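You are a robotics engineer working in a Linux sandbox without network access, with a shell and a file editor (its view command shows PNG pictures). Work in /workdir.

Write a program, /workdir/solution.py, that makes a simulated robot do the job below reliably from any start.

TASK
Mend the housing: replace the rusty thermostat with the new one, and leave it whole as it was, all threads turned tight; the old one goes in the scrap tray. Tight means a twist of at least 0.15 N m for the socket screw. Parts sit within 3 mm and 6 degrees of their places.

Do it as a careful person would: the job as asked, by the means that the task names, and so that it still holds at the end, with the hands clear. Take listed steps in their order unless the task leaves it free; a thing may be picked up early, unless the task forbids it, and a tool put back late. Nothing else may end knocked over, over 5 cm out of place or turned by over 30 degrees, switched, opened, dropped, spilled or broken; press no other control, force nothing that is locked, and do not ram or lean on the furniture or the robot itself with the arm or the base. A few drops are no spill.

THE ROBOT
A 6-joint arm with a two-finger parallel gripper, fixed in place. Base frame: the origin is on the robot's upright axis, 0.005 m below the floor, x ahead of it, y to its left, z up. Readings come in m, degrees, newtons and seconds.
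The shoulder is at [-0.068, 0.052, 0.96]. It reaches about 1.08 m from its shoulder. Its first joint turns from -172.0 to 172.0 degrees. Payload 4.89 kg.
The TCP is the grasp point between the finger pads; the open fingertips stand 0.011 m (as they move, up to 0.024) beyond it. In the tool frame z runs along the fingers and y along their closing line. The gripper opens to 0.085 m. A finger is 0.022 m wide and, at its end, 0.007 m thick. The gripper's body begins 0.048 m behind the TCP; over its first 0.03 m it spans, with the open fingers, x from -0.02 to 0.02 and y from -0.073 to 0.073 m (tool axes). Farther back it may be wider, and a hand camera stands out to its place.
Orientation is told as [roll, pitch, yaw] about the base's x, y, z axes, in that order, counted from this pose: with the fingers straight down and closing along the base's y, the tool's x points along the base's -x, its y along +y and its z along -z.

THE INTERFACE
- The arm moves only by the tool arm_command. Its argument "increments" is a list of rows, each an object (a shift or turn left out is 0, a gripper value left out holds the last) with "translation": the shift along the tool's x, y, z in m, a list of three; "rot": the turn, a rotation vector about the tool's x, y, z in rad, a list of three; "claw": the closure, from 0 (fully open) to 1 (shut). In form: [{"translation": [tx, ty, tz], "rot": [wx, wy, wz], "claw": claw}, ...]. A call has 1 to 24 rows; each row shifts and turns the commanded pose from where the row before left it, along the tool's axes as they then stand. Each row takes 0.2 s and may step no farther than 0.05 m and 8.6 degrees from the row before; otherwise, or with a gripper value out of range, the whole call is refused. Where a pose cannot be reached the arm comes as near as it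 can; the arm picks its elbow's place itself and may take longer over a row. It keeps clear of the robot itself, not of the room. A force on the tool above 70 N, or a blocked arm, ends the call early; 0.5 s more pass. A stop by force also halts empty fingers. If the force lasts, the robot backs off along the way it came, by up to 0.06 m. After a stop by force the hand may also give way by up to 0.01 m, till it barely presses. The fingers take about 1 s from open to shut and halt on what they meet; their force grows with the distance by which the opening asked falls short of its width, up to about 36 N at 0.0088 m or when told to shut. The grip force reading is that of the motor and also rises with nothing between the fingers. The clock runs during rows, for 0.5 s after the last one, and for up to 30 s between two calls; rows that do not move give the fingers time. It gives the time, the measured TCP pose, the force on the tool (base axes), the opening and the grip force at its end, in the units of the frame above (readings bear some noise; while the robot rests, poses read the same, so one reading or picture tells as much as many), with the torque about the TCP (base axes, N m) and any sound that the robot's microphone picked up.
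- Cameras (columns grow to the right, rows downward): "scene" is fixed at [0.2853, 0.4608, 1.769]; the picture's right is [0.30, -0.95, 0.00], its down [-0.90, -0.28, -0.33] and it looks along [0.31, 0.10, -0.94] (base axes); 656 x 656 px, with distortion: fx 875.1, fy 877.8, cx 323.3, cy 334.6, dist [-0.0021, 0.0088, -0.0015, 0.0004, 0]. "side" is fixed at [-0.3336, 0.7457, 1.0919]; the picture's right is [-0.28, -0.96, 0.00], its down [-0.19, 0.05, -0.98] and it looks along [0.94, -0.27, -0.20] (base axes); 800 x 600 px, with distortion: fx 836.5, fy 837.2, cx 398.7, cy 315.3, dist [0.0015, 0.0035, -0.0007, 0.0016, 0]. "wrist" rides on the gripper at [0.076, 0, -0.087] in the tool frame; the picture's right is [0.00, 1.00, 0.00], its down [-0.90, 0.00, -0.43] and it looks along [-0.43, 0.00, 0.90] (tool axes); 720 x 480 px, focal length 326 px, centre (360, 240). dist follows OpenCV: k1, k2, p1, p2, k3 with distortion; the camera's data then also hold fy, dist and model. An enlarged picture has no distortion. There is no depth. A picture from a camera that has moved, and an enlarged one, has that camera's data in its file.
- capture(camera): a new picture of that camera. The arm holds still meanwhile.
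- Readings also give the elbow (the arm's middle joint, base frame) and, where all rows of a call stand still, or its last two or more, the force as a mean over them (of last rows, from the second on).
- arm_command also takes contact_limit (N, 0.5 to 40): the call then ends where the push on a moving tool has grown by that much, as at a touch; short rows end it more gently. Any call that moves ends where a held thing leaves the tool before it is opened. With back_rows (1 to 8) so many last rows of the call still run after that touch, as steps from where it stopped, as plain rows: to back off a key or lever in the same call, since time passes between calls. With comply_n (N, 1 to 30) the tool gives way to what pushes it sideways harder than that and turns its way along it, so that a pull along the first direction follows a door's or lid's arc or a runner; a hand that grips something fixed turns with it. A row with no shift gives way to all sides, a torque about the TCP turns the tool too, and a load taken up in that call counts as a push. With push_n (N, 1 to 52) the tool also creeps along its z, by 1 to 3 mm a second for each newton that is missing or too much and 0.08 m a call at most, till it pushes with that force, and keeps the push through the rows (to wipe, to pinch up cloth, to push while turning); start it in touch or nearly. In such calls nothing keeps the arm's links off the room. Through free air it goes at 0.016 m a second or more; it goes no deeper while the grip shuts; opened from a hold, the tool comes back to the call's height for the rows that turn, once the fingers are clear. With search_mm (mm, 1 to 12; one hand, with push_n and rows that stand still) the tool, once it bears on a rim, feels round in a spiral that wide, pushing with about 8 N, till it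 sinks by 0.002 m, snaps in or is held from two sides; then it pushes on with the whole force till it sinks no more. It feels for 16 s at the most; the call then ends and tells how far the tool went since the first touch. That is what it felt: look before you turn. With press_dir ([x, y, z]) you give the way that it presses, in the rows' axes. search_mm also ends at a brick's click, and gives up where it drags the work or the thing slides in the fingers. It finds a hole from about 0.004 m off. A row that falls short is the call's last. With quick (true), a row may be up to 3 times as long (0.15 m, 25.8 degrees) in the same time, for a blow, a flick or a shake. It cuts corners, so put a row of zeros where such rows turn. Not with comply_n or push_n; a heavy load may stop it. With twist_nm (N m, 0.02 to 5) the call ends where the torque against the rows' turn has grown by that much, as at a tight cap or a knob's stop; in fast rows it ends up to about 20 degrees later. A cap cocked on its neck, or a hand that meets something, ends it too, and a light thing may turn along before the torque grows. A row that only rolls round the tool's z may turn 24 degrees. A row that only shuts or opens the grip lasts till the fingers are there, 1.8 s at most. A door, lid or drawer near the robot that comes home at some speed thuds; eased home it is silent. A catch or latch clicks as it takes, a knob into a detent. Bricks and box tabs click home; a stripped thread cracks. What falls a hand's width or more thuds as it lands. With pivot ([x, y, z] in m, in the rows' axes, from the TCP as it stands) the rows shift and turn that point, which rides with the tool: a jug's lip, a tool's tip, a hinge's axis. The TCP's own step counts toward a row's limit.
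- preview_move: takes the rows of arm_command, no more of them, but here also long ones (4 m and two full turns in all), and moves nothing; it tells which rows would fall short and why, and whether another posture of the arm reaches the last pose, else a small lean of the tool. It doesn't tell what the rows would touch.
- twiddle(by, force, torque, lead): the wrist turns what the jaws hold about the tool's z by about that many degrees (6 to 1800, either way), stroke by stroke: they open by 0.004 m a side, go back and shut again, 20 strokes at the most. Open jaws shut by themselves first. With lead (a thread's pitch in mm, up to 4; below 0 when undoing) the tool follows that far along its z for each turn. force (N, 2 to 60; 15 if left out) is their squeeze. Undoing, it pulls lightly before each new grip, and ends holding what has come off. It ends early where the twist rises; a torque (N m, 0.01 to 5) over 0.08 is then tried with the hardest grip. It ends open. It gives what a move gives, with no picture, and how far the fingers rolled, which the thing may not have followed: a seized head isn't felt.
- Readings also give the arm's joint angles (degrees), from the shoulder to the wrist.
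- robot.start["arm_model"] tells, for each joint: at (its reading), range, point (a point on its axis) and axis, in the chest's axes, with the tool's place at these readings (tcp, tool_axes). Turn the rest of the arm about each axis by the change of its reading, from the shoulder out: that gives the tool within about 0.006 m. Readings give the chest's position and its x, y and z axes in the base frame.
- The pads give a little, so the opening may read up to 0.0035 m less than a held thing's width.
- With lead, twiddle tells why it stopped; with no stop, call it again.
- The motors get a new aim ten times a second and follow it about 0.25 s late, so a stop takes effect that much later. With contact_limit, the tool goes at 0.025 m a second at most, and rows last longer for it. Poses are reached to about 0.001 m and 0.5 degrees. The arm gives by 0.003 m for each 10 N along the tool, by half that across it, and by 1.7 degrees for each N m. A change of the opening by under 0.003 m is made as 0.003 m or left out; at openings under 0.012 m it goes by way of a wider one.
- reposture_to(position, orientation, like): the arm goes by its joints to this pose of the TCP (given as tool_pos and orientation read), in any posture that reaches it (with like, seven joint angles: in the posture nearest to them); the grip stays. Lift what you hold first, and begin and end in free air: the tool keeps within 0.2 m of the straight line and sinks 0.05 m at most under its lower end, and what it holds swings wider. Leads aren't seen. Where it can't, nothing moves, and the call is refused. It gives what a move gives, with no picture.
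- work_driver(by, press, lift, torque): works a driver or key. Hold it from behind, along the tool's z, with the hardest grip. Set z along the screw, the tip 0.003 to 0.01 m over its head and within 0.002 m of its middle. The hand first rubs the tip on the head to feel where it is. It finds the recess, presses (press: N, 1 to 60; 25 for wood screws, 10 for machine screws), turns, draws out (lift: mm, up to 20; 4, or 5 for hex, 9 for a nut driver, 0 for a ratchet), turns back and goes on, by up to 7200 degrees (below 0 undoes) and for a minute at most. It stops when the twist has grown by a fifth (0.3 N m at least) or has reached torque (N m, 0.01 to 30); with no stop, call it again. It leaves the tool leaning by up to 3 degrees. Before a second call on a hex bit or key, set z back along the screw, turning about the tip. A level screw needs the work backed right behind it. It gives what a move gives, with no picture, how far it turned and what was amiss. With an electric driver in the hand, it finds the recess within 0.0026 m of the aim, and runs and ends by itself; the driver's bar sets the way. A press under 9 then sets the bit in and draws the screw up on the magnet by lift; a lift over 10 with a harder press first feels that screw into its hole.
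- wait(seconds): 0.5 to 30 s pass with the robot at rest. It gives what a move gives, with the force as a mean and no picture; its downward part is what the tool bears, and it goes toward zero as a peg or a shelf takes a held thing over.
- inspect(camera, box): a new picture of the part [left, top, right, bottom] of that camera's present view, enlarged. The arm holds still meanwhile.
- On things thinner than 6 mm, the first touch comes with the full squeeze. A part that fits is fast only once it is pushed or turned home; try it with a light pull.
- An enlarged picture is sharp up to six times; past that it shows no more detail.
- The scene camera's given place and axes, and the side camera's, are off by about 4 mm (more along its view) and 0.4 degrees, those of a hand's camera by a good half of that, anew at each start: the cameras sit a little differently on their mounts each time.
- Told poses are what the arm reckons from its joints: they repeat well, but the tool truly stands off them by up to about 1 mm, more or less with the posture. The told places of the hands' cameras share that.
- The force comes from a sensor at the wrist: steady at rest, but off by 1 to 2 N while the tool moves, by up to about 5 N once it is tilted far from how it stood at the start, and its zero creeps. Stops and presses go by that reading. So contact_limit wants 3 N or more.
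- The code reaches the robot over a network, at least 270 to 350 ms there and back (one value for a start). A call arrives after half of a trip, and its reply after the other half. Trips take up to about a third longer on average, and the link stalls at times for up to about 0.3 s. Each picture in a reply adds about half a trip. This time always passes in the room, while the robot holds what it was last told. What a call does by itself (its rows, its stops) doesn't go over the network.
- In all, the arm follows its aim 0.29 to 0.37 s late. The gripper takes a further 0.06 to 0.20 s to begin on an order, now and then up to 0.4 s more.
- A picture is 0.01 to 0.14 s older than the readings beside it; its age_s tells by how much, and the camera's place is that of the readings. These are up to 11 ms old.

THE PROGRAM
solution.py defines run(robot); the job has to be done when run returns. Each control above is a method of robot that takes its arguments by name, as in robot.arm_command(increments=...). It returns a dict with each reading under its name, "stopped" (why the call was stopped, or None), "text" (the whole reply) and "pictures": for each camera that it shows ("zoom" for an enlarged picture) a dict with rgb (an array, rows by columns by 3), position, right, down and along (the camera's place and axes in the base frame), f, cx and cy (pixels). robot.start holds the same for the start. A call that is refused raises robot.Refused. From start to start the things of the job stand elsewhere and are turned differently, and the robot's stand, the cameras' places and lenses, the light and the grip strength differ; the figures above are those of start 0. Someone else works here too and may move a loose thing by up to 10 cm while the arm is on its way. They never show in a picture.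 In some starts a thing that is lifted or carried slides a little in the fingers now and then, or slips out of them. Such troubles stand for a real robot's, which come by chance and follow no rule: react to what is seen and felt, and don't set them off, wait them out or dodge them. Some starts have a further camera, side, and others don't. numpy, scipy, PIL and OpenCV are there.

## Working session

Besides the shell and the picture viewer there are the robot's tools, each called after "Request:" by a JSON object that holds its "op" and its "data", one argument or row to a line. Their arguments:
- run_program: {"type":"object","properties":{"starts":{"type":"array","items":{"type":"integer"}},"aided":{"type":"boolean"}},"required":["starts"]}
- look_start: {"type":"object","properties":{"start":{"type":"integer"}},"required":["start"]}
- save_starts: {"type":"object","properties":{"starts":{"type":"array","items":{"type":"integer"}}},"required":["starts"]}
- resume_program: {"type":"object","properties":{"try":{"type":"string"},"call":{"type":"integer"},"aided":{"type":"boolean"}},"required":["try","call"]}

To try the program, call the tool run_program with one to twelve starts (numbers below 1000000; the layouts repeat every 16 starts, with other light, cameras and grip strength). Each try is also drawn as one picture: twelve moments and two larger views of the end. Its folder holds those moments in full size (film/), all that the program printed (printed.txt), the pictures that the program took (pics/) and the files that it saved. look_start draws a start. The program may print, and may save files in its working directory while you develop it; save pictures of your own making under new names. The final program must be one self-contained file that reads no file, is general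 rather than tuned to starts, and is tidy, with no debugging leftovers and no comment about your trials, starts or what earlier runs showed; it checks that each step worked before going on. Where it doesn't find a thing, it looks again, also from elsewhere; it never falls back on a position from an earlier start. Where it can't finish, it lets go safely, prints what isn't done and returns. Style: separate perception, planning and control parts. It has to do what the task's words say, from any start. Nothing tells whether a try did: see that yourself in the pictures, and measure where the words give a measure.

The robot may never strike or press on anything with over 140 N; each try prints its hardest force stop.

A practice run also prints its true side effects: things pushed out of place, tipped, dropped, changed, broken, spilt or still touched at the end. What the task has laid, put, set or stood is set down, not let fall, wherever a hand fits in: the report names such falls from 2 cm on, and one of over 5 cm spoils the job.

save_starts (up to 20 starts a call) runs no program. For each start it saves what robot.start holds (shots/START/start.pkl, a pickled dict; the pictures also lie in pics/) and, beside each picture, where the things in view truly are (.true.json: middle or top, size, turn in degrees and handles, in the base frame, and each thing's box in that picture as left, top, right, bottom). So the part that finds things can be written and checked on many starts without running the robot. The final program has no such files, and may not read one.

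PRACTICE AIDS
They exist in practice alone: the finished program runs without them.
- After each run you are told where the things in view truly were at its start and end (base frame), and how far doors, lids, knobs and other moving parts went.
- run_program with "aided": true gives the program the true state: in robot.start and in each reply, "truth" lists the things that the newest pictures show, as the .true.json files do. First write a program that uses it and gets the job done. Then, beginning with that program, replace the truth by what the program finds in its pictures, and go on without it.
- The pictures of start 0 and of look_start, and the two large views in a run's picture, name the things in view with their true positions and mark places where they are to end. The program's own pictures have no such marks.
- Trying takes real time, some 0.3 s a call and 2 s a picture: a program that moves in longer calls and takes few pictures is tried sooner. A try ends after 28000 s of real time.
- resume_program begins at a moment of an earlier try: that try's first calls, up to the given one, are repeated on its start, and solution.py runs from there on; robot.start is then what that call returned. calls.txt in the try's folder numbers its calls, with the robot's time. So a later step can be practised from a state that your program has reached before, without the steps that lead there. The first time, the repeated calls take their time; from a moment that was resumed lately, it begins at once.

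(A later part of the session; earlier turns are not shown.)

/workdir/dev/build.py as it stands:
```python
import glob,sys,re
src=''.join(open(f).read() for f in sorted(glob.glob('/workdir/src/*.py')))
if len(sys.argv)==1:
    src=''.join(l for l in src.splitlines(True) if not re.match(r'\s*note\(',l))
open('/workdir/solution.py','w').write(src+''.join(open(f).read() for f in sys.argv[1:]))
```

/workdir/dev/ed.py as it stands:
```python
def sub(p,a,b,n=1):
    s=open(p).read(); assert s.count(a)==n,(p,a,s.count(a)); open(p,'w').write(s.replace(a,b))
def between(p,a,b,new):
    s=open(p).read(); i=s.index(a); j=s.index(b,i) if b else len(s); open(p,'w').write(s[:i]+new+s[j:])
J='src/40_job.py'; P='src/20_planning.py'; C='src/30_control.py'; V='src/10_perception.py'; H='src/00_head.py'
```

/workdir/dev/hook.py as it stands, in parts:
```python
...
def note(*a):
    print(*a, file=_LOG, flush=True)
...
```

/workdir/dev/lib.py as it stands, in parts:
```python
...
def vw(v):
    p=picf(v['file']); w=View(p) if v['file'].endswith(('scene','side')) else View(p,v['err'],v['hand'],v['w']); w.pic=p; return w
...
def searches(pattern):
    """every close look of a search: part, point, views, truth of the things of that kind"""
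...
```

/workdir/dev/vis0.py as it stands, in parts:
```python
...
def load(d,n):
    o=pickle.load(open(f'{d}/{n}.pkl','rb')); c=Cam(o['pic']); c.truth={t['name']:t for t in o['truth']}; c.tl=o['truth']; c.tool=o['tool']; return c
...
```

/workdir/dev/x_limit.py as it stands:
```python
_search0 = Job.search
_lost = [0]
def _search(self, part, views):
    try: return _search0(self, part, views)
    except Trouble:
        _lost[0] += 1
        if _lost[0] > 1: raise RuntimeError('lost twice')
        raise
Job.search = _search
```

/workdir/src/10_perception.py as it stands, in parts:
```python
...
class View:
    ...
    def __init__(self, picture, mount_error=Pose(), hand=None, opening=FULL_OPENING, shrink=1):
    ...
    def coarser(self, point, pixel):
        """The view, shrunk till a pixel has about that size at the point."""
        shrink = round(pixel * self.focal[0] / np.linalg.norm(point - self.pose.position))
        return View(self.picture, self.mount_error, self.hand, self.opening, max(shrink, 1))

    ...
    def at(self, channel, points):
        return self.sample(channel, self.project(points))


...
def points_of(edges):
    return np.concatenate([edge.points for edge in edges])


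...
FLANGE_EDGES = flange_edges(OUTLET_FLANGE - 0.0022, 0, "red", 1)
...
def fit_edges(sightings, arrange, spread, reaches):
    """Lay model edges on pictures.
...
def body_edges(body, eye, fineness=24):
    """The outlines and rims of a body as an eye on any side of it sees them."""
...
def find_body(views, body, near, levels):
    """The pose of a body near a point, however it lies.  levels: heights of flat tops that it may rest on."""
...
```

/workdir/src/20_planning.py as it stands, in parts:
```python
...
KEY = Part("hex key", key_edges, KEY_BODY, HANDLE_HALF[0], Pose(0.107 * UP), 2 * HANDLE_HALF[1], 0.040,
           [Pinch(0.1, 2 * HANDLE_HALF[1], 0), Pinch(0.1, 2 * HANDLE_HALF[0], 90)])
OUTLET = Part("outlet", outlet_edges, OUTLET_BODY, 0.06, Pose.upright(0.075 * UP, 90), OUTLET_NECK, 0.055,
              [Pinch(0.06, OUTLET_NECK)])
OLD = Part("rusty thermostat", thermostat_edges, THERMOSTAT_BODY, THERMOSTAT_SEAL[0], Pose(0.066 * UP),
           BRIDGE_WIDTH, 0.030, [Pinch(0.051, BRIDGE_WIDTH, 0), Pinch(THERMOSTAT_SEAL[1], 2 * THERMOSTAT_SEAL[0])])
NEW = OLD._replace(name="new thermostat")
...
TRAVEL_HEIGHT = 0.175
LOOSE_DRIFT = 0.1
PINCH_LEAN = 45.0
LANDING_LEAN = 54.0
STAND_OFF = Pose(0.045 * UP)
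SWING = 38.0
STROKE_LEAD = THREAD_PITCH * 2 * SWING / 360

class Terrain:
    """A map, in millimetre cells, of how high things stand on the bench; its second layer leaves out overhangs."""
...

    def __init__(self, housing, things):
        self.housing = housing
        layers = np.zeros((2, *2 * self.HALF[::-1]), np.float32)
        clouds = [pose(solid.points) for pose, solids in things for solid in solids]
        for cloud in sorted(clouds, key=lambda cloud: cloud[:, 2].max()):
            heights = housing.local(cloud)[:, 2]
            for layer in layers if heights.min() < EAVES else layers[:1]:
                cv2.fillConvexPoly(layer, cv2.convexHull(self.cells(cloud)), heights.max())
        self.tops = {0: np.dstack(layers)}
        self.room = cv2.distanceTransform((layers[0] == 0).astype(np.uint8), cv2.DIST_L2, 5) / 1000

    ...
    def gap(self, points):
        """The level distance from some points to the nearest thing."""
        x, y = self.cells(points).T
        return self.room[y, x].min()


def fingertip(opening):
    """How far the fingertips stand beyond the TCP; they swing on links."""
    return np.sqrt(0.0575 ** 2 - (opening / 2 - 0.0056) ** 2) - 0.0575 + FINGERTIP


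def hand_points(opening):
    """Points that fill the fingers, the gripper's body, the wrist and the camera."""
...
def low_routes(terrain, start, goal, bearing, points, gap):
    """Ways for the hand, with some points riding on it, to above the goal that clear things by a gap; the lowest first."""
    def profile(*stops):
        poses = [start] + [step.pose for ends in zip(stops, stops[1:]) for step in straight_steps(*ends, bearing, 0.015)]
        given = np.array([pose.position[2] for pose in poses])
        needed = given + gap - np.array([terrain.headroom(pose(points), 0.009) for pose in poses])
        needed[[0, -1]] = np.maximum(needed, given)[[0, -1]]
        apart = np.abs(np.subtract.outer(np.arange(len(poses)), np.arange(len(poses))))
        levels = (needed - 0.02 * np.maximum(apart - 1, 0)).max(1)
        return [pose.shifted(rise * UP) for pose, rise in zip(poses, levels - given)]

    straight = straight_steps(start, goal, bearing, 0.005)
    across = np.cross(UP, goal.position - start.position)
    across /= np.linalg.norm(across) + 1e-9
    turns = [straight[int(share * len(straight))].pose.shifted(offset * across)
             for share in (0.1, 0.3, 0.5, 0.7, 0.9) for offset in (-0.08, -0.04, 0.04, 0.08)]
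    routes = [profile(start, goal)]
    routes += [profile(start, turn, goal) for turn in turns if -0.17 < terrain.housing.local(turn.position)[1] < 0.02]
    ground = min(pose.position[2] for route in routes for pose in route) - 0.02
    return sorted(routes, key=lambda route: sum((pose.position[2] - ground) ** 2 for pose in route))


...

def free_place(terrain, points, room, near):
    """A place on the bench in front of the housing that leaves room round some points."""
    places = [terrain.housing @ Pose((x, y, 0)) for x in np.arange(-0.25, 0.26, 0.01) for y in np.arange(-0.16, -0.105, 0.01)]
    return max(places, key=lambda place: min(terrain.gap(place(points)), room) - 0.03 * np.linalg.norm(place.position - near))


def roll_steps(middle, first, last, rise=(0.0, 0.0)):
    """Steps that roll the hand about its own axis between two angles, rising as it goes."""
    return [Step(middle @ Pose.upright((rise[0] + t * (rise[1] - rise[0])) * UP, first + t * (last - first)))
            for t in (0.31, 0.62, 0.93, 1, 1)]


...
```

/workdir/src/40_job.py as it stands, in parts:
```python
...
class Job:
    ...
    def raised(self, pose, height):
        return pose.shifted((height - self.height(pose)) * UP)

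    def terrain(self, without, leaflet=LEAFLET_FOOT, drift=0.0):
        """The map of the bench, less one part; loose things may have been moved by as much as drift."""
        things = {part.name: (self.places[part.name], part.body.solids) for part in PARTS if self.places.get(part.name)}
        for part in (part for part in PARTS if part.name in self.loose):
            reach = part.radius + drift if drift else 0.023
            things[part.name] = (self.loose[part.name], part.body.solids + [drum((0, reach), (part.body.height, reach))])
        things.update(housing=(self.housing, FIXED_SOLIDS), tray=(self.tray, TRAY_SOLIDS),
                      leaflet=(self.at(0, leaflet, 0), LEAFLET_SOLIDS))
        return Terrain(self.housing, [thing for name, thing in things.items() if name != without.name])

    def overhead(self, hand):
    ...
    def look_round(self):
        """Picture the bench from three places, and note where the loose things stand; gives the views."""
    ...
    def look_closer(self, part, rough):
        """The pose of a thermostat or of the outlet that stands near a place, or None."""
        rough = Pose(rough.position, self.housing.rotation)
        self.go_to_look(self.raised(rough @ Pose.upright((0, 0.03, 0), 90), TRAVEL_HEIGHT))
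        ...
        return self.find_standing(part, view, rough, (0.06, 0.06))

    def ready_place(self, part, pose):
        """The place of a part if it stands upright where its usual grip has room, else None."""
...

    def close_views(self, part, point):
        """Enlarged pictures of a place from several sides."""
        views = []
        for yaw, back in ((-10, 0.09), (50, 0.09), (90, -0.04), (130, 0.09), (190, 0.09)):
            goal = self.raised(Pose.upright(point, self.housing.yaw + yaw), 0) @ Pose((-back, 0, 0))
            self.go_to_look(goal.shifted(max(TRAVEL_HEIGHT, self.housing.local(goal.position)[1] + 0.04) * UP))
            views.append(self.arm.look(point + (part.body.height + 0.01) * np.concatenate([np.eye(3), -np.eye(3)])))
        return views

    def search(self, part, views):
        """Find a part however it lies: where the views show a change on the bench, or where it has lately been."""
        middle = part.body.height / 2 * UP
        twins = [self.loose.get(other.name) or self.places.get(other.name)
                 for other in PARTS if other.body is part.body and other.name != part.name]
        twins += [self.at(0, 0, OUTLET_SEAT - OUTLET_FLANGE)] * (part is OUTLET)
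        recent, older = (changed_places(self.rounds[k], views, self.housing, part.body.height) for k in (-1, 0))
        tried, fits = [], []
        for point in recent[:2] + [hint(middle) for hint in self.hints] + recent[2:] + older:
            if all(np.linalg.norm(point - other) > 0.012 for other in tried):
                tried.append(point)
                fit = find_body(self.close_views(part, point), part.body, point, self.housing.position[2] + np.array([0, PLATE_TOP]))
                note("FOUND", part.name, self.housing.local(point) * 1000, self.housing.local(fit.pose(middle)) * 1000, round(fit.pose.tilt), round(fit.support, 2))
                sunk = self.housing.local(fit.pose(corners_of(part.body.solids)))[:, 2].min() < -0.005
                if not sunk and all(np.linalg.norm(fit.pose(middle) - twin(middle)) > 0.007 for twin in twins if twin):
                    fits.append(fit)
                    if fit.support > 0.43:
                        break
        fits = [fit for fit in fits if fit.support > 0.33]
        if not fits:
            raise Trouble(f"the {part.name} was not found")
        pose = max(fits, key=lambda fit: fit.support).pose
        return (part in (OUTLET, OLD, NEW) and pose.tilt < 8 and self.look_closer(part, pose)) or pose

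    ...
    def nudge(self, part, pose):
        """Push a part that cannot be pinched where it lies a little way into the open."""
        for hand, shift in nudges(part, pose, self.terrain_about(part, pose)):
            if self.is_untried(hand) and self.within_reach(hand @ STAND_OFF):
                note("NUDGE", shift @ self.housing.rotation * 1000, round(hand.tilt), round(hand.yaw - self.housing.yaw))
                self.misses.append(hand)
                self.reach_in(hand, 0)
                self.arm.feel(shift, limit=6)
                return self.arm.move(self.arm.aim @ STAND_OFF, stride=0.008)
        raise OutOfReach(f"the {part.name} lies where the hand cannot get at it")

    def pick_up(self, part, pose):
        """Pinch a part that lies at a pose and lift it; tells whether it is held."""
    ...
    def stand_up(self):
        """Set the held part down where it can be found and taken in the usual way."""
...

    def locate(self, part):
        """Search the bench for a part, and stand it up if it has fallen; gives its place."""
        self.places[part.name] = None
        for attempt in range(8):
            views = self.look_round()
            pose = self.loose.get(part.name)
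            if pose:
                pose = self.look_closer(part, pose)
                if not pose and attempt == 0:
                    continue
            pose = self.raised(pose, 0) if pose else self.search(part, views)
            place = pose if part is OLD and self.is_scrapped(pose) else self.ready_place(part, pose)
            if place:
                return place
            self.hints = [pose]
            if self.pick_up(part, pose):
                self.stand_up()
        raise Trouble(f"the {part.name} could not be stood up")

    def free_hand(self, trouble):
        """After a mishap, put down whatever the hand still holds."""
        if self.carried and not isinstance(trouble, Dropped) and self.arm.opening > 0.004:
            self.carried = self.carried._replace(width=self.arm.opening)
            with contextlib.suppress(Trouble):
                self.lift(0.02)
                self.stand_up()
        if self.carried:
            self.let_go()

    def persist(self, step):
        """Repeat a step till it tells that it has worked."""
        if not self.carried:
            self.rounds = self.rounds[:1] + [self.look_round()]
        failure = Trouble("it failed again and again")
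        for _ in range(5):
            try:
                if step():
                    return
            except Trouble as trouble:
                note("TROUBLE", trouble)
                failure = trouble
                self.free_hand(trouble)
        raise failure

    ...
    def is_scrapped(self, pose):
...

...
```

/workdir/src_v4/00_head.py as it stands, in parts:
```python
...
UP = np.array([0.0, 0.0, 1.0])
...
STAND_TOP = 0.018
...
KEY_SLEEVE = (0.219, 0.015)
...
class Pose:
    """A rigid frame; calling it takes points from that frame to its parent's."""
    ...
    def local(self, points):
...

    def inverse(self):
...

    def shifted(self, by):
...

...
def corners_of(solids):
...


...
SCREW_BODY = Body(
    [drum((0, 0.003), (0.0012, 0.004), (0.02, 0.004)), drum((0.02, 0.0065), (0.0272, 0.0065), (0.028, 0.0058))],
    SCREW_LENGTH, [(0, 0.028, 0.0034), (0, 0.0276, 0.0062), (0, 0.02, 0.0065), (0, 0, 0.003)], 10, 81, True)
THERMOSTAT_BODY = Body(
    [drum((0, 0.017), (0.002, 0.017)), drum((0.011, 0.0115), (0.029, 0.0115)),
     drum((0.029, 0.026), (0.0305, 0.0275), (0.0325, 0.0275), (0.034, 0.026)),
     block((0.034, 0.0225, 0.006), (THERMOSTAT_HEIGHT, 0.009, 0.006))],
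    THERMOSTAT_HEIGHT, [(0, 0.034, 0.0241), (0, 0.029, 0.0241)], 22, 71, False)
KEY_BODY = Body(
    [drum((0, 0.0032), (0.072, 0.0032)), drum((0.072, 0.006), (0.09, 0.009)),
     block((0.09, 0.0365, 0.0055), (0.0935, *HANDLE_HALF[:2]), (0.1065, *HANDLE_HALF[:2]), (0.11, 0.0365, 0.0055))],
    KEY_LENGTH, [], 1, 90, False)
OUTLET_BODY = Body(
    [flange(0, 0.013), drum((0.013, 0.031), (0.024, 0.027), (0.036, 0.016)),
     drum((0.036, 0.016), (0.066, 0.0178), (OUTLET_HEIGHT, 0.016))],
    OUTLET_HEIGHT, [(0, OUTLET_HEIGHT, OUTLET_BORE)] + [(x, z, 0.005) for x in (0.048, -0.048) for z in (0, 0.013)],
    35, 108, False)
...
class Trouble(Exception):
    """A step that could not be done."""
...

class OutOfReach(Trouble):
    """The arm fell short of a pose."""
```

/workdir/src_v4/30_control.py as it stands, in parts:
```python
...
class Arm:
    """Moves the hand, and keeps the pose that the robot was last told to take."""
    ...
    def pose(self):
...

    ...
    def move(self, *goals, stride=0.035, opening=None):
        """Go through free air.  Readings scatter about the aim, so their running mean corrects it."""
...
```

```bash
cd /workdir && for r in runs/026_start*; do grep -h -B8 "^TIGHT.*True" $r/log.txt | grep -E " wor |0.22\]" | sed -E 's/.* (wor|arm) .* y=([-0-9.]+) .*T=\[ *[^ ]+ +[^ ]+ +([^ ]+) *\] w=[^ ]* g=([0-9.]*) ?(.{0,22}).*/\1 y=\2 Tz=\3 g=\4 \5/' | tr '\n' '|'; echo; done
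```

```text
wor y=38.0 Tz=-0.01 g=31.6 the twist has grown|arm y=36.1 Tz=0.16 g=31.4 stopped in row 4: the |wor y=48.1 Tz=-0.01 g=31.6 the twist has grown|arm y=47.1 Tz=0.1 g=32.2 stopped in row 4: the |
wor y=27.0 Tz=-0.01 g=25.5 the grip bears no more|arm y=23.5 Tz=0.09 g=25.9 stopped in row 5: the |wor y=44.0 Tz=0. g=26.2 the grip bears no more|arm y=42.3 Tz=0.18 g=25.8 stopped in row 4: the |
wor y=2.7 Tz=0. g=24.6 the grip bears no more|arm y=-0.0 Tz=0.21 g=24.6 stopped in row 4: the |wor y=29.6 Tz=0.01 g=24.3 the grip bears no more|arm y=27.5 Tz=0.09 g=24.6 stopped in row 4: the |
wor y=29.5 Tz=-0.01 g=25.7 the grip bears no more|arm y=27.8 Tz=0.11 g=25.4 stopped in row 4: the |wor y=57.9 Tz=0. g=25.3 the grip bears no more|arm y=53.4 Tz=0.13 g=26.2 stopped in row 7: the |
wor y=59.3 Tz=0.02 g=32.3 the twist has grown|arm y=57.0 Tz=0.13 g=31.5 stopped in row 5: the |wor y=59.2 Tz=0.02 g=32.3 the twist has grown|arm y=55.9 Tz=0.09 g=31.6 stopped in row 5: the |
wor y=60.4 Tz=0. g=33.0 the twist has grown|arm y=56.1 Tz=0.14 g=33.2 stopped in row 6: the |wor y=58.3 Tz=-0.02 g=32.9 the twist has grown|arm y=55.9 Tz=0.1 g=32.8 stopped in row 4: the |
arm y=47.6 Tz=0.03 g=43.7 stopped in row 4: the |wor y=59.8 Tz=-0.03 g=43.8 the twist has grown|arm y=57.3 Tz=0.14 g=43.9 stopped in row 5: the |
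HELD hex key [-0.11 -0.39 -0.4 ] [-0.02  0.03 -0.22] 0.8|wor y=59.5 Tz=0. g=23.5 the grip bears no more|arm y=57.5 Tz=0.07 g=24.5 stopped in row 4: the |wor y=32.6 Tz=0. g=23.7 the grip bears no more|arm y=30.5 Tz=0.16 g=24.0 stopped in row 4: the |
wor y=35.1 Tz=-0.01 g=32.6 the twist has grown|arm y=30.6 Tz=0.22 g=33.1 stopped in row 6: the |arm y=51.2 Tz=0.14 g=32.8 stopped in row 5: the |
wor y=26.5 Tz=0.01 g=36.2 the twist has grown|arm y=24.9 Tz=0.19 g=35.8 stopped in row 4: the |wor y=48.5 Tz=0.03 g=36.5 the twist has grown|arm y=46.7 Tz=0.18 g=35.6 stopped in row 5: the |
wor y=56.5 Tz=0. g=34.3 the twist has grown|arm y=54.5 Tz=0.12 g=33.9 stopped in row 4: the |wor y=53.6 Tz=-0.01 g=34.0 the twist has grown|arm y=49.6 Tz=0.05 g=34.2 stopped in row 5: the |
```

```bash
cd /workdir && sed -n 60,100p dev/lib.py; cat dev/t_fall.py; ls /tmp/srch_* | wc -l; du -sh runs; df -h . | tail -1
```

```text
            m=re.match(r'(\d+) ',l)
            if m: n=int(m.group(1))
            if l.startswith('FOUND'):
                name=l[6:l.index('[')].strip(); x=[float(t) for t in re.findall(r'-?\d+\.?\d*(?:e[-+]\d+)?',l)]
                cl=[v for v in vs if v['n']<=n and 'close_views' in v['stack']][-5:]; H=cl[0]['H']
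                tn={'outlet':'water outlet','left screw':'socket screw','right screw':'socket screw'}.get(name,name)
                p=np.array(x[:3])/1000
                ts=[(H.local(t['centre']),t['tilt']) for v in cl for t in v['truth'] or [] if t['name']==tn]
                t=min(ts,key=lambda t:np.linalg.norm(t[0]-p)) if ts else (np.ones(3),0)
                res.append(dict(run=run,n=n,name=name,p=p,c=t[0],tilt=t[1],close=cl,H=H))
        pickle.dump(res,open(cache,'wb')); out+=res
    return out
"""t_fall.py PATTERN KIND [true|false] : offline test of find_body"""
import os; os.environ['OMP_NUM_THREADS']=os.environ['OPENBLAS_NUM_THREADS']='1'
exec(open('/workdir/dev/lib.py').read())
cv2.setNumThreads(1)
from multiprocessing import Pool
D=[dict(d,p=d['c']+np.random.default_rng(i).uniform(-.008,.008,3)) for i,d in enumerate(drops())] if sys.argv[1]=='018' else searches(sys.argv[1])
def sol(n): return SCREW_BODY if 'screw' in n else KEY_BODY if 'key' in n else OUTLET_BODY if 'outlet' in n else THERMOSTAT_BODY
def one(i):
    d=D[i]; B=sol(d['name']); H=d['H']; t=time.time()
    vs=[vw(v) for v in d['close']]
    f=find_body(vs,B,H(d['p']),H.position[2]+np.array([0,.008] if not os.environ.get('FREE') else []))
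    e=H.local(f.pose(B.height/2*UP))-d['c']
    ims=[]
    for w in vs:
        im=w.pic['rgb'][...,::-1].copy()
        for q in w.project(f.pose(body_edges(B,f.pose.local(w.pose.position),30)[0].points)): cv2.circle(im,tuple(np.round(q).astype(int)),1,(0,255,255),-1)
        cv2.putText(im,str(i),(150,80),0,1.4,(0,255,255),2); ims.append(im)
    return (f"{i} e={np.linalg.norm(e[:2])*1000:.1f},{e[2]*1000:.1f} t{f.pose.tilt:.0f}/{d['tilt']:.0f} s={f.support:.2f}" if want else f"{i} {f.support:.2f}"),ims
want=sys.argv[3]=='true'; ids=[]; seen=set()
for i,d in enumerate(D):
    k=(d['run'],tuple(np.round(d['c'],3)) if want else tuple(np.round(d['p']/.03)))
    dist=np.abs(d['c']-d['p']).max()/sol(d['name']).height
    if d['close'] and sys.argv[2] in d['name'] and (dist<0.55 if want else dist>1) and k not in seen: seen.add(k); ids.append(i)
with Pool(os.cpu_count()) as P: R=P.map(one,ids,1)
print(' | '.join(r[0] for r in R))
pickle.dump(dict(zip(ids,[r[1] for r in R])),open('/tmp/fall.pkl','wb'))
5
4.9G	runs
/dev/vda        252G  6.5G   75G   8% /
```

```bash
cd /workdir && cat > dev/t_views.py <<'E'
import os; os.environ['OMP_NUM_THREADS']=os.environ['OPENBLAS_NUM_THREADS']='1'
exec(open('/workdir/dev/lib.py').read())
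cv2.setNumThreads(1)
from multiprocessing import Pool
D=searches('02[2-6]_*')
def sol(n): return SCREW_BODY if 'screw' in n else KEY_BODY if 'key' in n else OUTLET_BODY if 'outlet' in n else THERMOSTAT_BODY
def one(i):
    d=D[i]; B=sol(d['name']); H=d['H']
    vs=[vw(v) for v in d['close']]; near=H(d['p'])
    f=find_body(vs,B,near,[])
    fine=[v.coarser(near,B.height/200+0.00016) for v in vs]
    per=[fit_edges([(v,body_edges(B,f.pose.local(v.pose.position)))],lambda c:f.pose,(1,),(4,)).support for v in fine]
    e=H.local(f.pose(B.height/2*UP))-d['c']
    return dict(i=i,run=d['run'],n=d['n'],name=d['name'],e=np.linalg.norm(e),dt=f.pose.tilt-d['tilt'],s=f.support,per=per,dist=np.abs(d['c']-d['p']).max()/B.height,at=H.local(f.pose(B.height/2*UP)))
ids=[]; seen=set()
for i,d in enumerate(D):
    dist=np.abs(d['c']-d['p']).max()/sol(d['name']).height
    k=(d['run'],dist<0.6,tuple(np.round(d['c'],3)) if dist<0.6 else tuple(np.round(d['p']/.03)))
    if len(d['close'])==5 and 'key' not in d['name'] and k not in seen and not (dist<0.6 and d['c'][1]<-0.12): seen.add(k); ids.append(i)
print(len(ids),flush=True)
with Pool(2) as P: R=P.map(one,ids,1)
pickle.dump(R,open('/tmp/perview.pkl','wb'))
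E
nohup python3 dev/t_views.py > /tmp/tv.log 2>&1 &
sleep 100; cat /tmp/tv.log
```

```text
Traceback (most recent call last):
  File "/workdir/dev/t_views.py", line 5, in <module>
    D=searches('02[2-6]_*')
  File "<string>", line 58, in searches
  File "<string>", line 22, in views
FileNotFoundError: [Errno 2] No such file or directory: '/workdir/runs/024_start43/views.pkl'
```

```bash
cd /workdir && sed -i "s/02\[2-6\]_/02[2356]_/" dev/t_views.py; nohup python3 dev/t_views.py > /tmp/tv.log 2>&1 &
sleep 60; cat /tmp/tv.log
```

```text
145
```

```bash
cd /workdir && python3 - <<'E'
exec(open('dev/ed.py').read())
sub(H,'''class OutOfReach(Trouble):
    """The arm fell short of a pose."""
''','''class OutOfReach(Trouble):
    """The arm fell short of a pose."""


class Lost(Trouble):
    """A part is not to be found, or not to be got at."""
''')
sub(P,'''    def __init__(self, housing, things):
        self.housing = housing
''','''    def __init__(self, housing, things, loose):
        self.housing, self.loose = housing, loose
''')
sub(P,'''        return self.room[y, x].min()
''','''        return self.room[y, x].min()

    def nearness(self, points):
        """How far each point is within the range from which a falling part could knock a loose thing over."""
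        apart = np.linalg.norm(points[:, None, :2] - np.reshape(self.loose, (-1, 3))[:, :2], axis=-1)
        return np.maximum(KNOCK_RANGE - apart, 0).sum(1)
''')
sub(P,"LOOSE_DRIFT = 0.1\n","LOOSE_DRIFT = 0.1\nKNOCK_RANGE = 0.16\n")
sub(P,'''    return sorted(routes, key=lambda route: sum((pose.position[2] - ground) ** 2 for pose in route))
''','''
    def risk(route):
        track = np.array([pose.position for pose in route])
        return np.sum((track[:, 2] - ground) ** 2 + terrain.nearness(track) ** 2)

    return sorted(routes, key=risk)
''')
sub(P,'''to above the goal that clear things by a gap; the lowest first."""''','''to above the goal that clear things by a gap; the safest first."""''')
between(P,'def free_place','def roll_steps','''def free_place(terrain, points, room, near):
    """A place on the bench in front of the housing that leaves room round some points, and is a short, safe way off."""
    def merit(place):
        toll = 0.03 + 0.6 * terrain.nearness(np.linspace(near, place.position, 12)).mean()
        return min(terrain.gap(place(points)), room) - toll * np.linalg.norm((place.position - near)[:2])

    return max((terrain.housing @ Pose((x, y, 0)) for x in np.linspace(-0.25, 0.25, 51) for y in np.linspace(-0.16, -0.1, 7)), key=merit)


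''')
sub(J,'''        return Terrain(self.housing, [thing for name, thing in things.items() if name != without.name])
''','''        return Terrain(self.housing, [thing for name, thing in things.items() if name != without.name],
                       [place.position for name, place in self.loose.items() if name != without.name])
''')
sub(J,'''    def close_views(self, part, point):
        """Enlarged pictures of a place from several sides."""
        views = []
        for yaw, back in ((-10, 0.09), (50, 0.09), (90, -0.04), (130, 0.09), (190, 0.09)):
''','''    def close_views(self, part, point, sides):
        """Enlarged pictures of a place from several sides."""
        views = []
        for yaw, back in sides:
''')
sub(P,"SWING = 38.0\n","""VIEW_SIDES = [((-10, 0.09), (50, 0.09), (90, -0.04), (130, 0.09), (190, 0.09)),
              ((-45, 0.02), (20, 0.03), (90, 0.08), (160, 0.03), (225, 0.02))]
SWING = 38.0
""")
sub(J,'''    def search(self, part, views):
        """Find a part however it lies: where the views show a change on the bench, or where it has lately been."""''','''    def search(self, part, views, sides):
        """Seek a part, however it lies, where the views show a change on the bench and where it has lately been."""''')
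sub(J,"self.close_views(part, point), part.body","self.close_views(part, point, sides), part.body")
sub(J,'''        if not fits:
            raise Trouble(f"the {part.name} was not found")
''','''        if not fits:
            return None
''')
sub(J,'''                return self.arm.move(self.arm.aim @ STAND_OFF, stride=0.008)
        raise OutOfReach(f"the {part.name} lies where the hand cannot get at it")
''','''                return self.arm.move(self.arm.aim @ STAND_OFF, stride=0.008)
''')
between(J,'    def locate(self, part):','    def free_hand','''    def locate(self, part):
        """Search the bench for a part, and stand it up if it has fallen; gives its place."""
        self.places[part.name] = None
        setbacks = 0
        for attempt in itertools.takewhile(lambda _: setbacks < 7, range(12)):
            views = self.look_round()
            pose = self.loose.get(part.name)
            if pose:
                pose = self.look_closer(part, pose)
                if not pose and attempt == 0:
                    continue
            pose = self.raised(pose, 0) if pose else self.search(part, views, VIEW_SIDES[setbacks % 2])
            if not pose:
                setbacks += 3
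                continue
            place = pose if part is OLD and self.is_scrapped(pose) else self.ready_place(part, pose)
            if place:
                return place
            self.hints = [pose]
            if self.pick_up(part, pose):
                self.stand_up()
            else:
                setbacks += 1
        raise Lost(f"the {part.name} could not be found and stood up")

''')
sub(J,'''            except Trouble as trouble:
                note("TROUBLE", trouble)
''','''            except Lost:
                raise
            except Trouble as trouble:
                note("TROUBLE", trouble)
''')
open('dev/x_limit.py','w').write('''_fol0 = Arm.follow
def _follow0(self, steps, **kw):
    if self.robot.n > globals().get('MAXCALLS', 1300): raise RuntimeError('too many calls')
    return _fol0(self, steps, **kw)
Arm.follow = _follow0
''')
E
cat > /tmp/fp.py <<'E'
exec(open('/workdir/dev/lib.py').read())
j=Job.__new__(Job); j.housing=Pose(); j.places={KEY.name:j.at(*KEY_SLEEVE,STAND_TOP,90)}
for th,tr in [((-20,-115),(-225,-30)),((66,-87),(-178,-76)),((99,-99),(-173,19)),((158,-110),(-168,-68)),((197,-127),(-165,-93)),((28,-93),(-219,-75)),((-147,-66),(-232,71)),((59,-135),(-260,0)),((116,-72),(-200,-50)),((-61,-131),(-202,-84)),((129,-107),(-220,2))]:
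    j.tray=j.at(*np.array(tr)/1000,0); j.loose={NEW.name:j.at(*np.array(th)/1000,0)}
    t=time.time()
    p=free_place(j.terrain(OUTLET), points_of(FLANGE_EDGES), 0.035, j.housing.position)
    held=OUTLET.grip.inverse(); c=corners_of(OUTLET.body.solids)
    pts=np.concatenate([hand_points(OUTLET.width),held(c),held(c*(.5,.5,1))])
    r=low_routes(j.terrain(OUTLET,drift=.1),j.at(0,0,.082)@OUTLET.grip,p.shifted(.015*UP)@OUTLET.grip,100,pts,.022)[0]
    tk=np.array([q.position for q in r])
    print(th,p.position[:2]*1000,'min',round(np.linalg.norm(tk[:,:2]*1000-th,axis=1).min()),len(r),np.round(tk[:,2]*1000-75).astype(int),round(time.time()-t,1))
E
python3 /tmp/fp.py; cat /tmp/tv.log; ls -la /tmp/perview.pkl
```

```text
(-20, -115) [ 170. -100.] min 117 17 [82 82 80 80 80 80 80 80 80 80 80 79 79 79 79 79 79] 0.2
(66, -87) [ -20. -160.] min 109 18 [82 82 80 80 80 80 80 80 79 79 79 79 79 79 79 79 79 79] 0.1
(99, -99) [-120. -130.] min 140 16 [82 82 80 80 80 80 80 80 79 59 58 56 36 22 22 22] 0.1
(158, -110) [   0. -140.] min 158 12 [82 82 80 80 80 80 80 80 79 79 79 79] 0.2
(197, -127) [  10. -140.] min 187 13 [82 82 80 80 80 80 80 60 58 58 59 79 79] 0.2
(28, -93) [ -60. -160.] min 97 18 [82 82 80 80 80 80 80 80 80 80 79 79 79 79 79 79 79 79] 0.1
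(-147, -66) [  30. -140.] min 161 18 [82 82 80 80 80 80 80 80 60 40 35 30 22 22 22 22 22 22] 0.2
(59, -135) [-140. -120.] min 147 16 [82 82 80 80 80 80 80 80 80 79 59 56 56 36 22 22] 0.2
(116, -72) [ -40. -140.] min 137 14 [82 82 80 80 80 80 80 80 80 79 79 79 79 79] 0.1
(-61, -131) [ 150. -110.] min 145 16 [82 82 80 80 80 80 80 80 80 60 40 40 35 35 22 22] 0.2
(129, -107) [ -50. -140.] min 158 12 [82 82 80 80 80 80 80 79 79 79 79 79] 0.1
145ls: cannot access '/tmp/perview.pkl': No such file or directory
```

```bash
cd /workdir && sed -i 's/^KNOCK_RANGE = 0.16/KNOCK_RANGE = 0.2/' src/20_planning.py && python3 - <<'E'
exec(open('dev/ed.py').read())
sub(P,'''        toll = 0.03 + 0.6 * terrain.nearness(np.linspace(near, place.position, 12)).mean()
''','''        nearness = terrain.nearness(np.linspace(near, place.position, 12))
        toll = 0.03 + 0.3 * (nearness.mean() + nearness[-1])
''')
E
python3 /tmp/fp.py; sleep 300; ls -la /tmp/perview.pkl
```

```text
(-20, -115) [ 180. -100.] min 117 18 [82 82 80 80 80 80 80 80 80 80 80 79 79 79 79 79 79 79] 0.1
(66, -87) [ -20. -160.] min 107 18 [82 82 80 80 80 80 80 79 79 79 79 79 79 79 79 79 79 79] 0.2
(99, -99) [-150. -110.] min 140 16 [82 82 80 80 80 80 80 80 80 60 56 56 56 56 36 22] 0.1
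(158, -110) [ -10. -150.] min 173 19 [82 82 80 80 80 80 80 80 60 58 56 56 56 56 56 59 79 79 79] 0.2
(197, -127) [   0. -160.] min 197 13 [82 82 80 80 80 80 80 80 60 40 22 22 22] 0.1
(28, -93) [ 230. -100.] min 95 20 [ 82  82  80  80  80  80  80  80  90 110 130 150 150 150 130 110  90  79  79  79] 0.2
(-147, -66) [  60. -140.] min 161 14 [82 82 80 80 80 80 80 80 60 58 38 35 22 22] 0.1
(59, -135) [-140. -120.] min 147 16 [82 82 80 80 80 80 80 80 80 79 59 56 56 36 22 22] 0.1
(116, -72) [ -80. -160.] min 137 19 [82 82 80 80 80 80 80 80 60 58 58 56 56 56 56 56 56 36 22] 0.2
(-61, -131) [ 150. -110.] min 145 16 [82 82 80 80 80 80 80 80 80 60 40 40 35 35 22 22] 0.1
(129, -107) [ -80. -140.] min 168 15 [82 82 80 80 80 80 80 80 60 58 38 35 30 22 22] 0.1ls: cannot access '/tmp/perview.pkl': No such file or directory
```

```bash
cd /workdir && python3 - <<'E'
exec(open('dev/ed.py').read())
sub(P,"toll = 0.03 + 0.3 * (nearness.mean() + nearness[-1])","toll = 0.04 + 0.4 * nearness.mean() + 0.2 * nearness[-1]")
sub(P,"** 2 + terrain.nearness(track) ** 2)","** 2 + 0.4 * terrain.nearness(track) ** 2)")
E
python3 /tmp/fp.py; sleep 400; ls -la /tmp/perview.pkl
```

```text
(-20, -115) [ 180. -100.] min 117 18 [82 82 80 80 80 80 80 80 80 80 80 79 79 79 79 79 79 79] 0.2
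(66, -87) [ -20. -160.] min 107 18 [82 82 80 80 80 80 80 79 79 79 79 79 79 79 79 79 79 79] 0.1
(99, -99) [-150. -110.] min 140 15 [82 82 80 80 80 80 80 80 79 79 59 56 36 22 22] 0.2
(158, -110) [ -10. -150.] min 173 19 [82 82 80 80 80 80 80 80 60 58 56 56 56 56 56 59 79 79 79] 0.2
(197, -127) [  10. -140.] min 187 13 [82 82 80 80 80 80 80 60 58 58 59 79 79] 0.1
(28, -93) [ -60. -160.] min 97 18 [82 82 80 80 80 80 80 80 80 80 79 79 79 79 79 79 79 79] 0.3
(-147, -66) [  60. -140.] min 161 14 [82 82 80 80 80 80 80 80 60 58 38 35 22 22] 0.1
(59, -135) [-140. -120.] min 147 16 [82 82 80 80 80 80 80 80 80 79 59 56 56 36 22 22] 0.1
(116, -72) [ -60. -150.] min 137 18 [82 82 80 80 80 80 80 80 60 58 56 56 56 56 56 56 36 22] 0.2
(-61, -131) [ 150. -110.] min 145 16 [82 82 80 80 80 80 80 80 80 60 40 40 35 35 22 22] 0.1
(129, -107) [ -80. -140.] min 168 15 [82 82 80 80 80 80 80 80 60 58 38 35 22 22 22] 0.1ls: cannot access '/tmp/perview.pkl': No such file or directory
```

```bash
cd /workdir && for i in $(seq 56); do [ -f /tmp/perview.pkl ] && break; sleep 10; done; ls -la /tmp/perview.pkl; cat /tmp/tv.log
```

```text
-rw-r--r-- 1 agent agent 48731 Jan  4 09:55 /tmp/perview.pkl
145
```

```bash
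cd /workdir && cat > /tmp/pv.py <<'E'
import pickle,numpy as np
np.set_printoptions(precision=2,suppress=True,linewidth=200)
R=pickle.load(open('/tmp/perview.pkl','rb'))
for kind in ('screw','thermo','outlet'):
    S=[r for r in R if kind in r['name']]
    T=[r for r in S if r['e']<0.004 or (kind!='screw' and r['e']<0.012)]; F=[r for r in S if not any(r is t for t in T)]
    print(kind,len(T),len(F))
    for lab,f in (('all',lambda r:r['s']),('b4',lambda r:np.sort(r['per'])[1:].mean()),('b3',lambda r:np.sort(r['per'])[2:].mean())):
        print(' ',lab,'T',np.sort([f(r) for r in T])[:10],'F',np.sort([f(r) for r in F])[::-1][:10])
    for r in sorted(F,key=lambda r:-r['s'])[:6]: print('    F',r['run'],r['n'],round(r['e']*1000),round(r['dist'],1),np.round(r['at']*1000),round(r['s'],2),np.array(r['per']))
    for r in F:
        if r['dist']<0.6: print('    missed',r['run'],r['n'],round(r['e']*1000),round(r['dist'],1),np.round(r['at']*1000),round(r['s'],2),np.array(r['per']))
    for r in sorted(T,key=lambda r:r['s'])[:3]: print('    T',r['run'],r['n'],round(r['e']*1000),round(r['dt']),np.round(r['at']*1000),round(r['s'],2),np.array(r['per']))
E
python3 /tmp/pv.py
```

```text
screw 43 48
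  all T [0.29 0.4  0.41 0.41 0.43 0.46 0.46 0.46 0.47 0.48] F [0.71 0.7  0.6  0.4  0.31 0.31 0.31 0.3  0.3  0.29]
  b4 T [0.32 0.33 0.37 0.39 0.41 0.43 0.44 0.46 0.48 0.49] F [0.72 0.68 0.54 0.38 0.33 0.33 0.33 0.32 0.32 0.31]
  b3 T [0.34 0.39 0.39 0.41 0.44 0.46 0.47 0.48 0.49 0.51] F [0.72 0.68 0.54 0.39 0.36 0.36 0.36 0.34 0.34 0.34]
    F 025_start21 1002 39 1.3 [45. 15. 30.] 0.71 [0.72 0.72 0.7  0.72 0.72]
    F 025_start21 558 115 2.1 [  6. -30. -33.] 0.7 [0.68 0.68 0.68 0.67 0.69]
    F 025_start21 753 37 1.7 [45. 24. 24.] 0.6 [0.54 0.54 0.55 0.53 0.54]
    F 025_start21 688 84 3.0 [ 61.  13. 102.] 0.4 [0.38 0.39 0.39 0.39 0.36]
    F 025_start26 177 75 2.4 [ -31. -177.   -3.] 0.31 [0.09 0.27 0.25 0.47 0.34]
    F 025_start18 148 239 8.0 [181.  42.  13.] 0.31 [0.43 0.26 0.28 0.26 0.31]
    T 025_start23 636 1 1 [-122.  -56.    5.] 0.29 [0.12 0.16 0.12 0.45 0.55]
    T 025_start18 746 1 -7 [  70. -107.    4.] 0.4 [0.3  0.45 0.35 0.3  0.35]
    T 025_start26 225 1 3 [  40. -153.    5.] 0.41 [0.49 0.41 0.36 0.48 0.45]
thermo 5 41
  all T [0.45 0.46 0.75 0.83 0.84] F [0.89 0.87 0.83 0.66 0.38 0.36 0.35 0.34 0.32 0.29]
  b4 T [0.47 0.47 0.78 0.85 0.85] F [0.9  0.9  0.84 0.68 0.4  0.35 0.34 0.34 0.33 0.32]
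  b3 T [0.48 0.49 0.81 0.87 0.89] F [0.92 0.91 0.85 0.69 0.47 0.4  0.39 0.36 0.36 0.35]
    F 026_start56 2217 1086 13.2 [-220.  -37.   32.] 0.89 [0.89 0.85 0.95 0.88 0.88]
    F 026_start56 370 1086 13.4 [-220.  -37.   32.] 0.87 [0.87 0.84 0.98 0.79 0.91]
    F 026_start56 386 1086 13.3 [-220.  -37.   32.] 0.83 [0.83 0.8  0.88 0.8  0.83]
    F 026_start56 306 1090 13.9 [-220.  -37.   38.] 0.66 [0.63 0.72 0.67 0.7  0.59]
    F 026_start56 3891 973 12.9 [ 27. 170. -12.] 0.38 [0.33 0.2  0.5  0.58 0.13]
    F 023_start43 388 239 4.2 [-2.  2. 53.] 0.36 [0.33 0.35 0.33 0.34 0.39]
    T 022_start52 231 4 0 [-0. -0. 57.] 0.45 [0.43 0.49 0.51 0.46 0.34]
    T 023_start22 377 4 0 [ 0.  0. 57.] 0.46 [0.44 0.48 0.42 0.52 0.43]
    T 023_start54 290 1 0 [-223.  -98.   25.] 0.75 [0.85 0.82 0.78 0.68 0.65]
outlet 5 3
  all T [0.45 0.48 0.49 0.52 0.58] F [0.23 0.22 0.2 ]
  b4 T [0.47 0.49 0.51 0.56 0.6 ] F [0.26 0.23 0.22]
  b3 T [0.5  0.5  0.53 0.59 0.64] F [0.29 0.26 0.24]
    F 022_start39 325 303 3.2 [-249.  158.   24.] 0.23 [0.13 0.29 0.24 0.18 0.33]
    F 023_start48 504 266 3.5 [ -26. -154.   17.] 0.22 [0.25 0.15 0.16 0.2  0.27]
    F 022_start39 279 255 2.7 [-207.  114.   -2.] 0.2 [0.34 0.14 0.04 0.18 0.27]
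    T 023_start48 529 1 -1 [-48. 112.  27.] 0.45 [0.59 0.43 0.41 0.47 0.39]
    T 022_start55 298 1 0 [   0. -116.   35.] 0.48 [0.44 0.5  0.55 0.54 0.41]
    T 026_start59 212 2 -2 [  68. -148.   27.] 0.49 [0.4  0.47 0.56 0.48 0.47]
```

```bash
cd /workdir && python3 dev/build.py dev/hook.py dev/x_limit.py && python3 -c "import solution" && rm -rf runs/026_start56/pics
```

```text
(no output)
```

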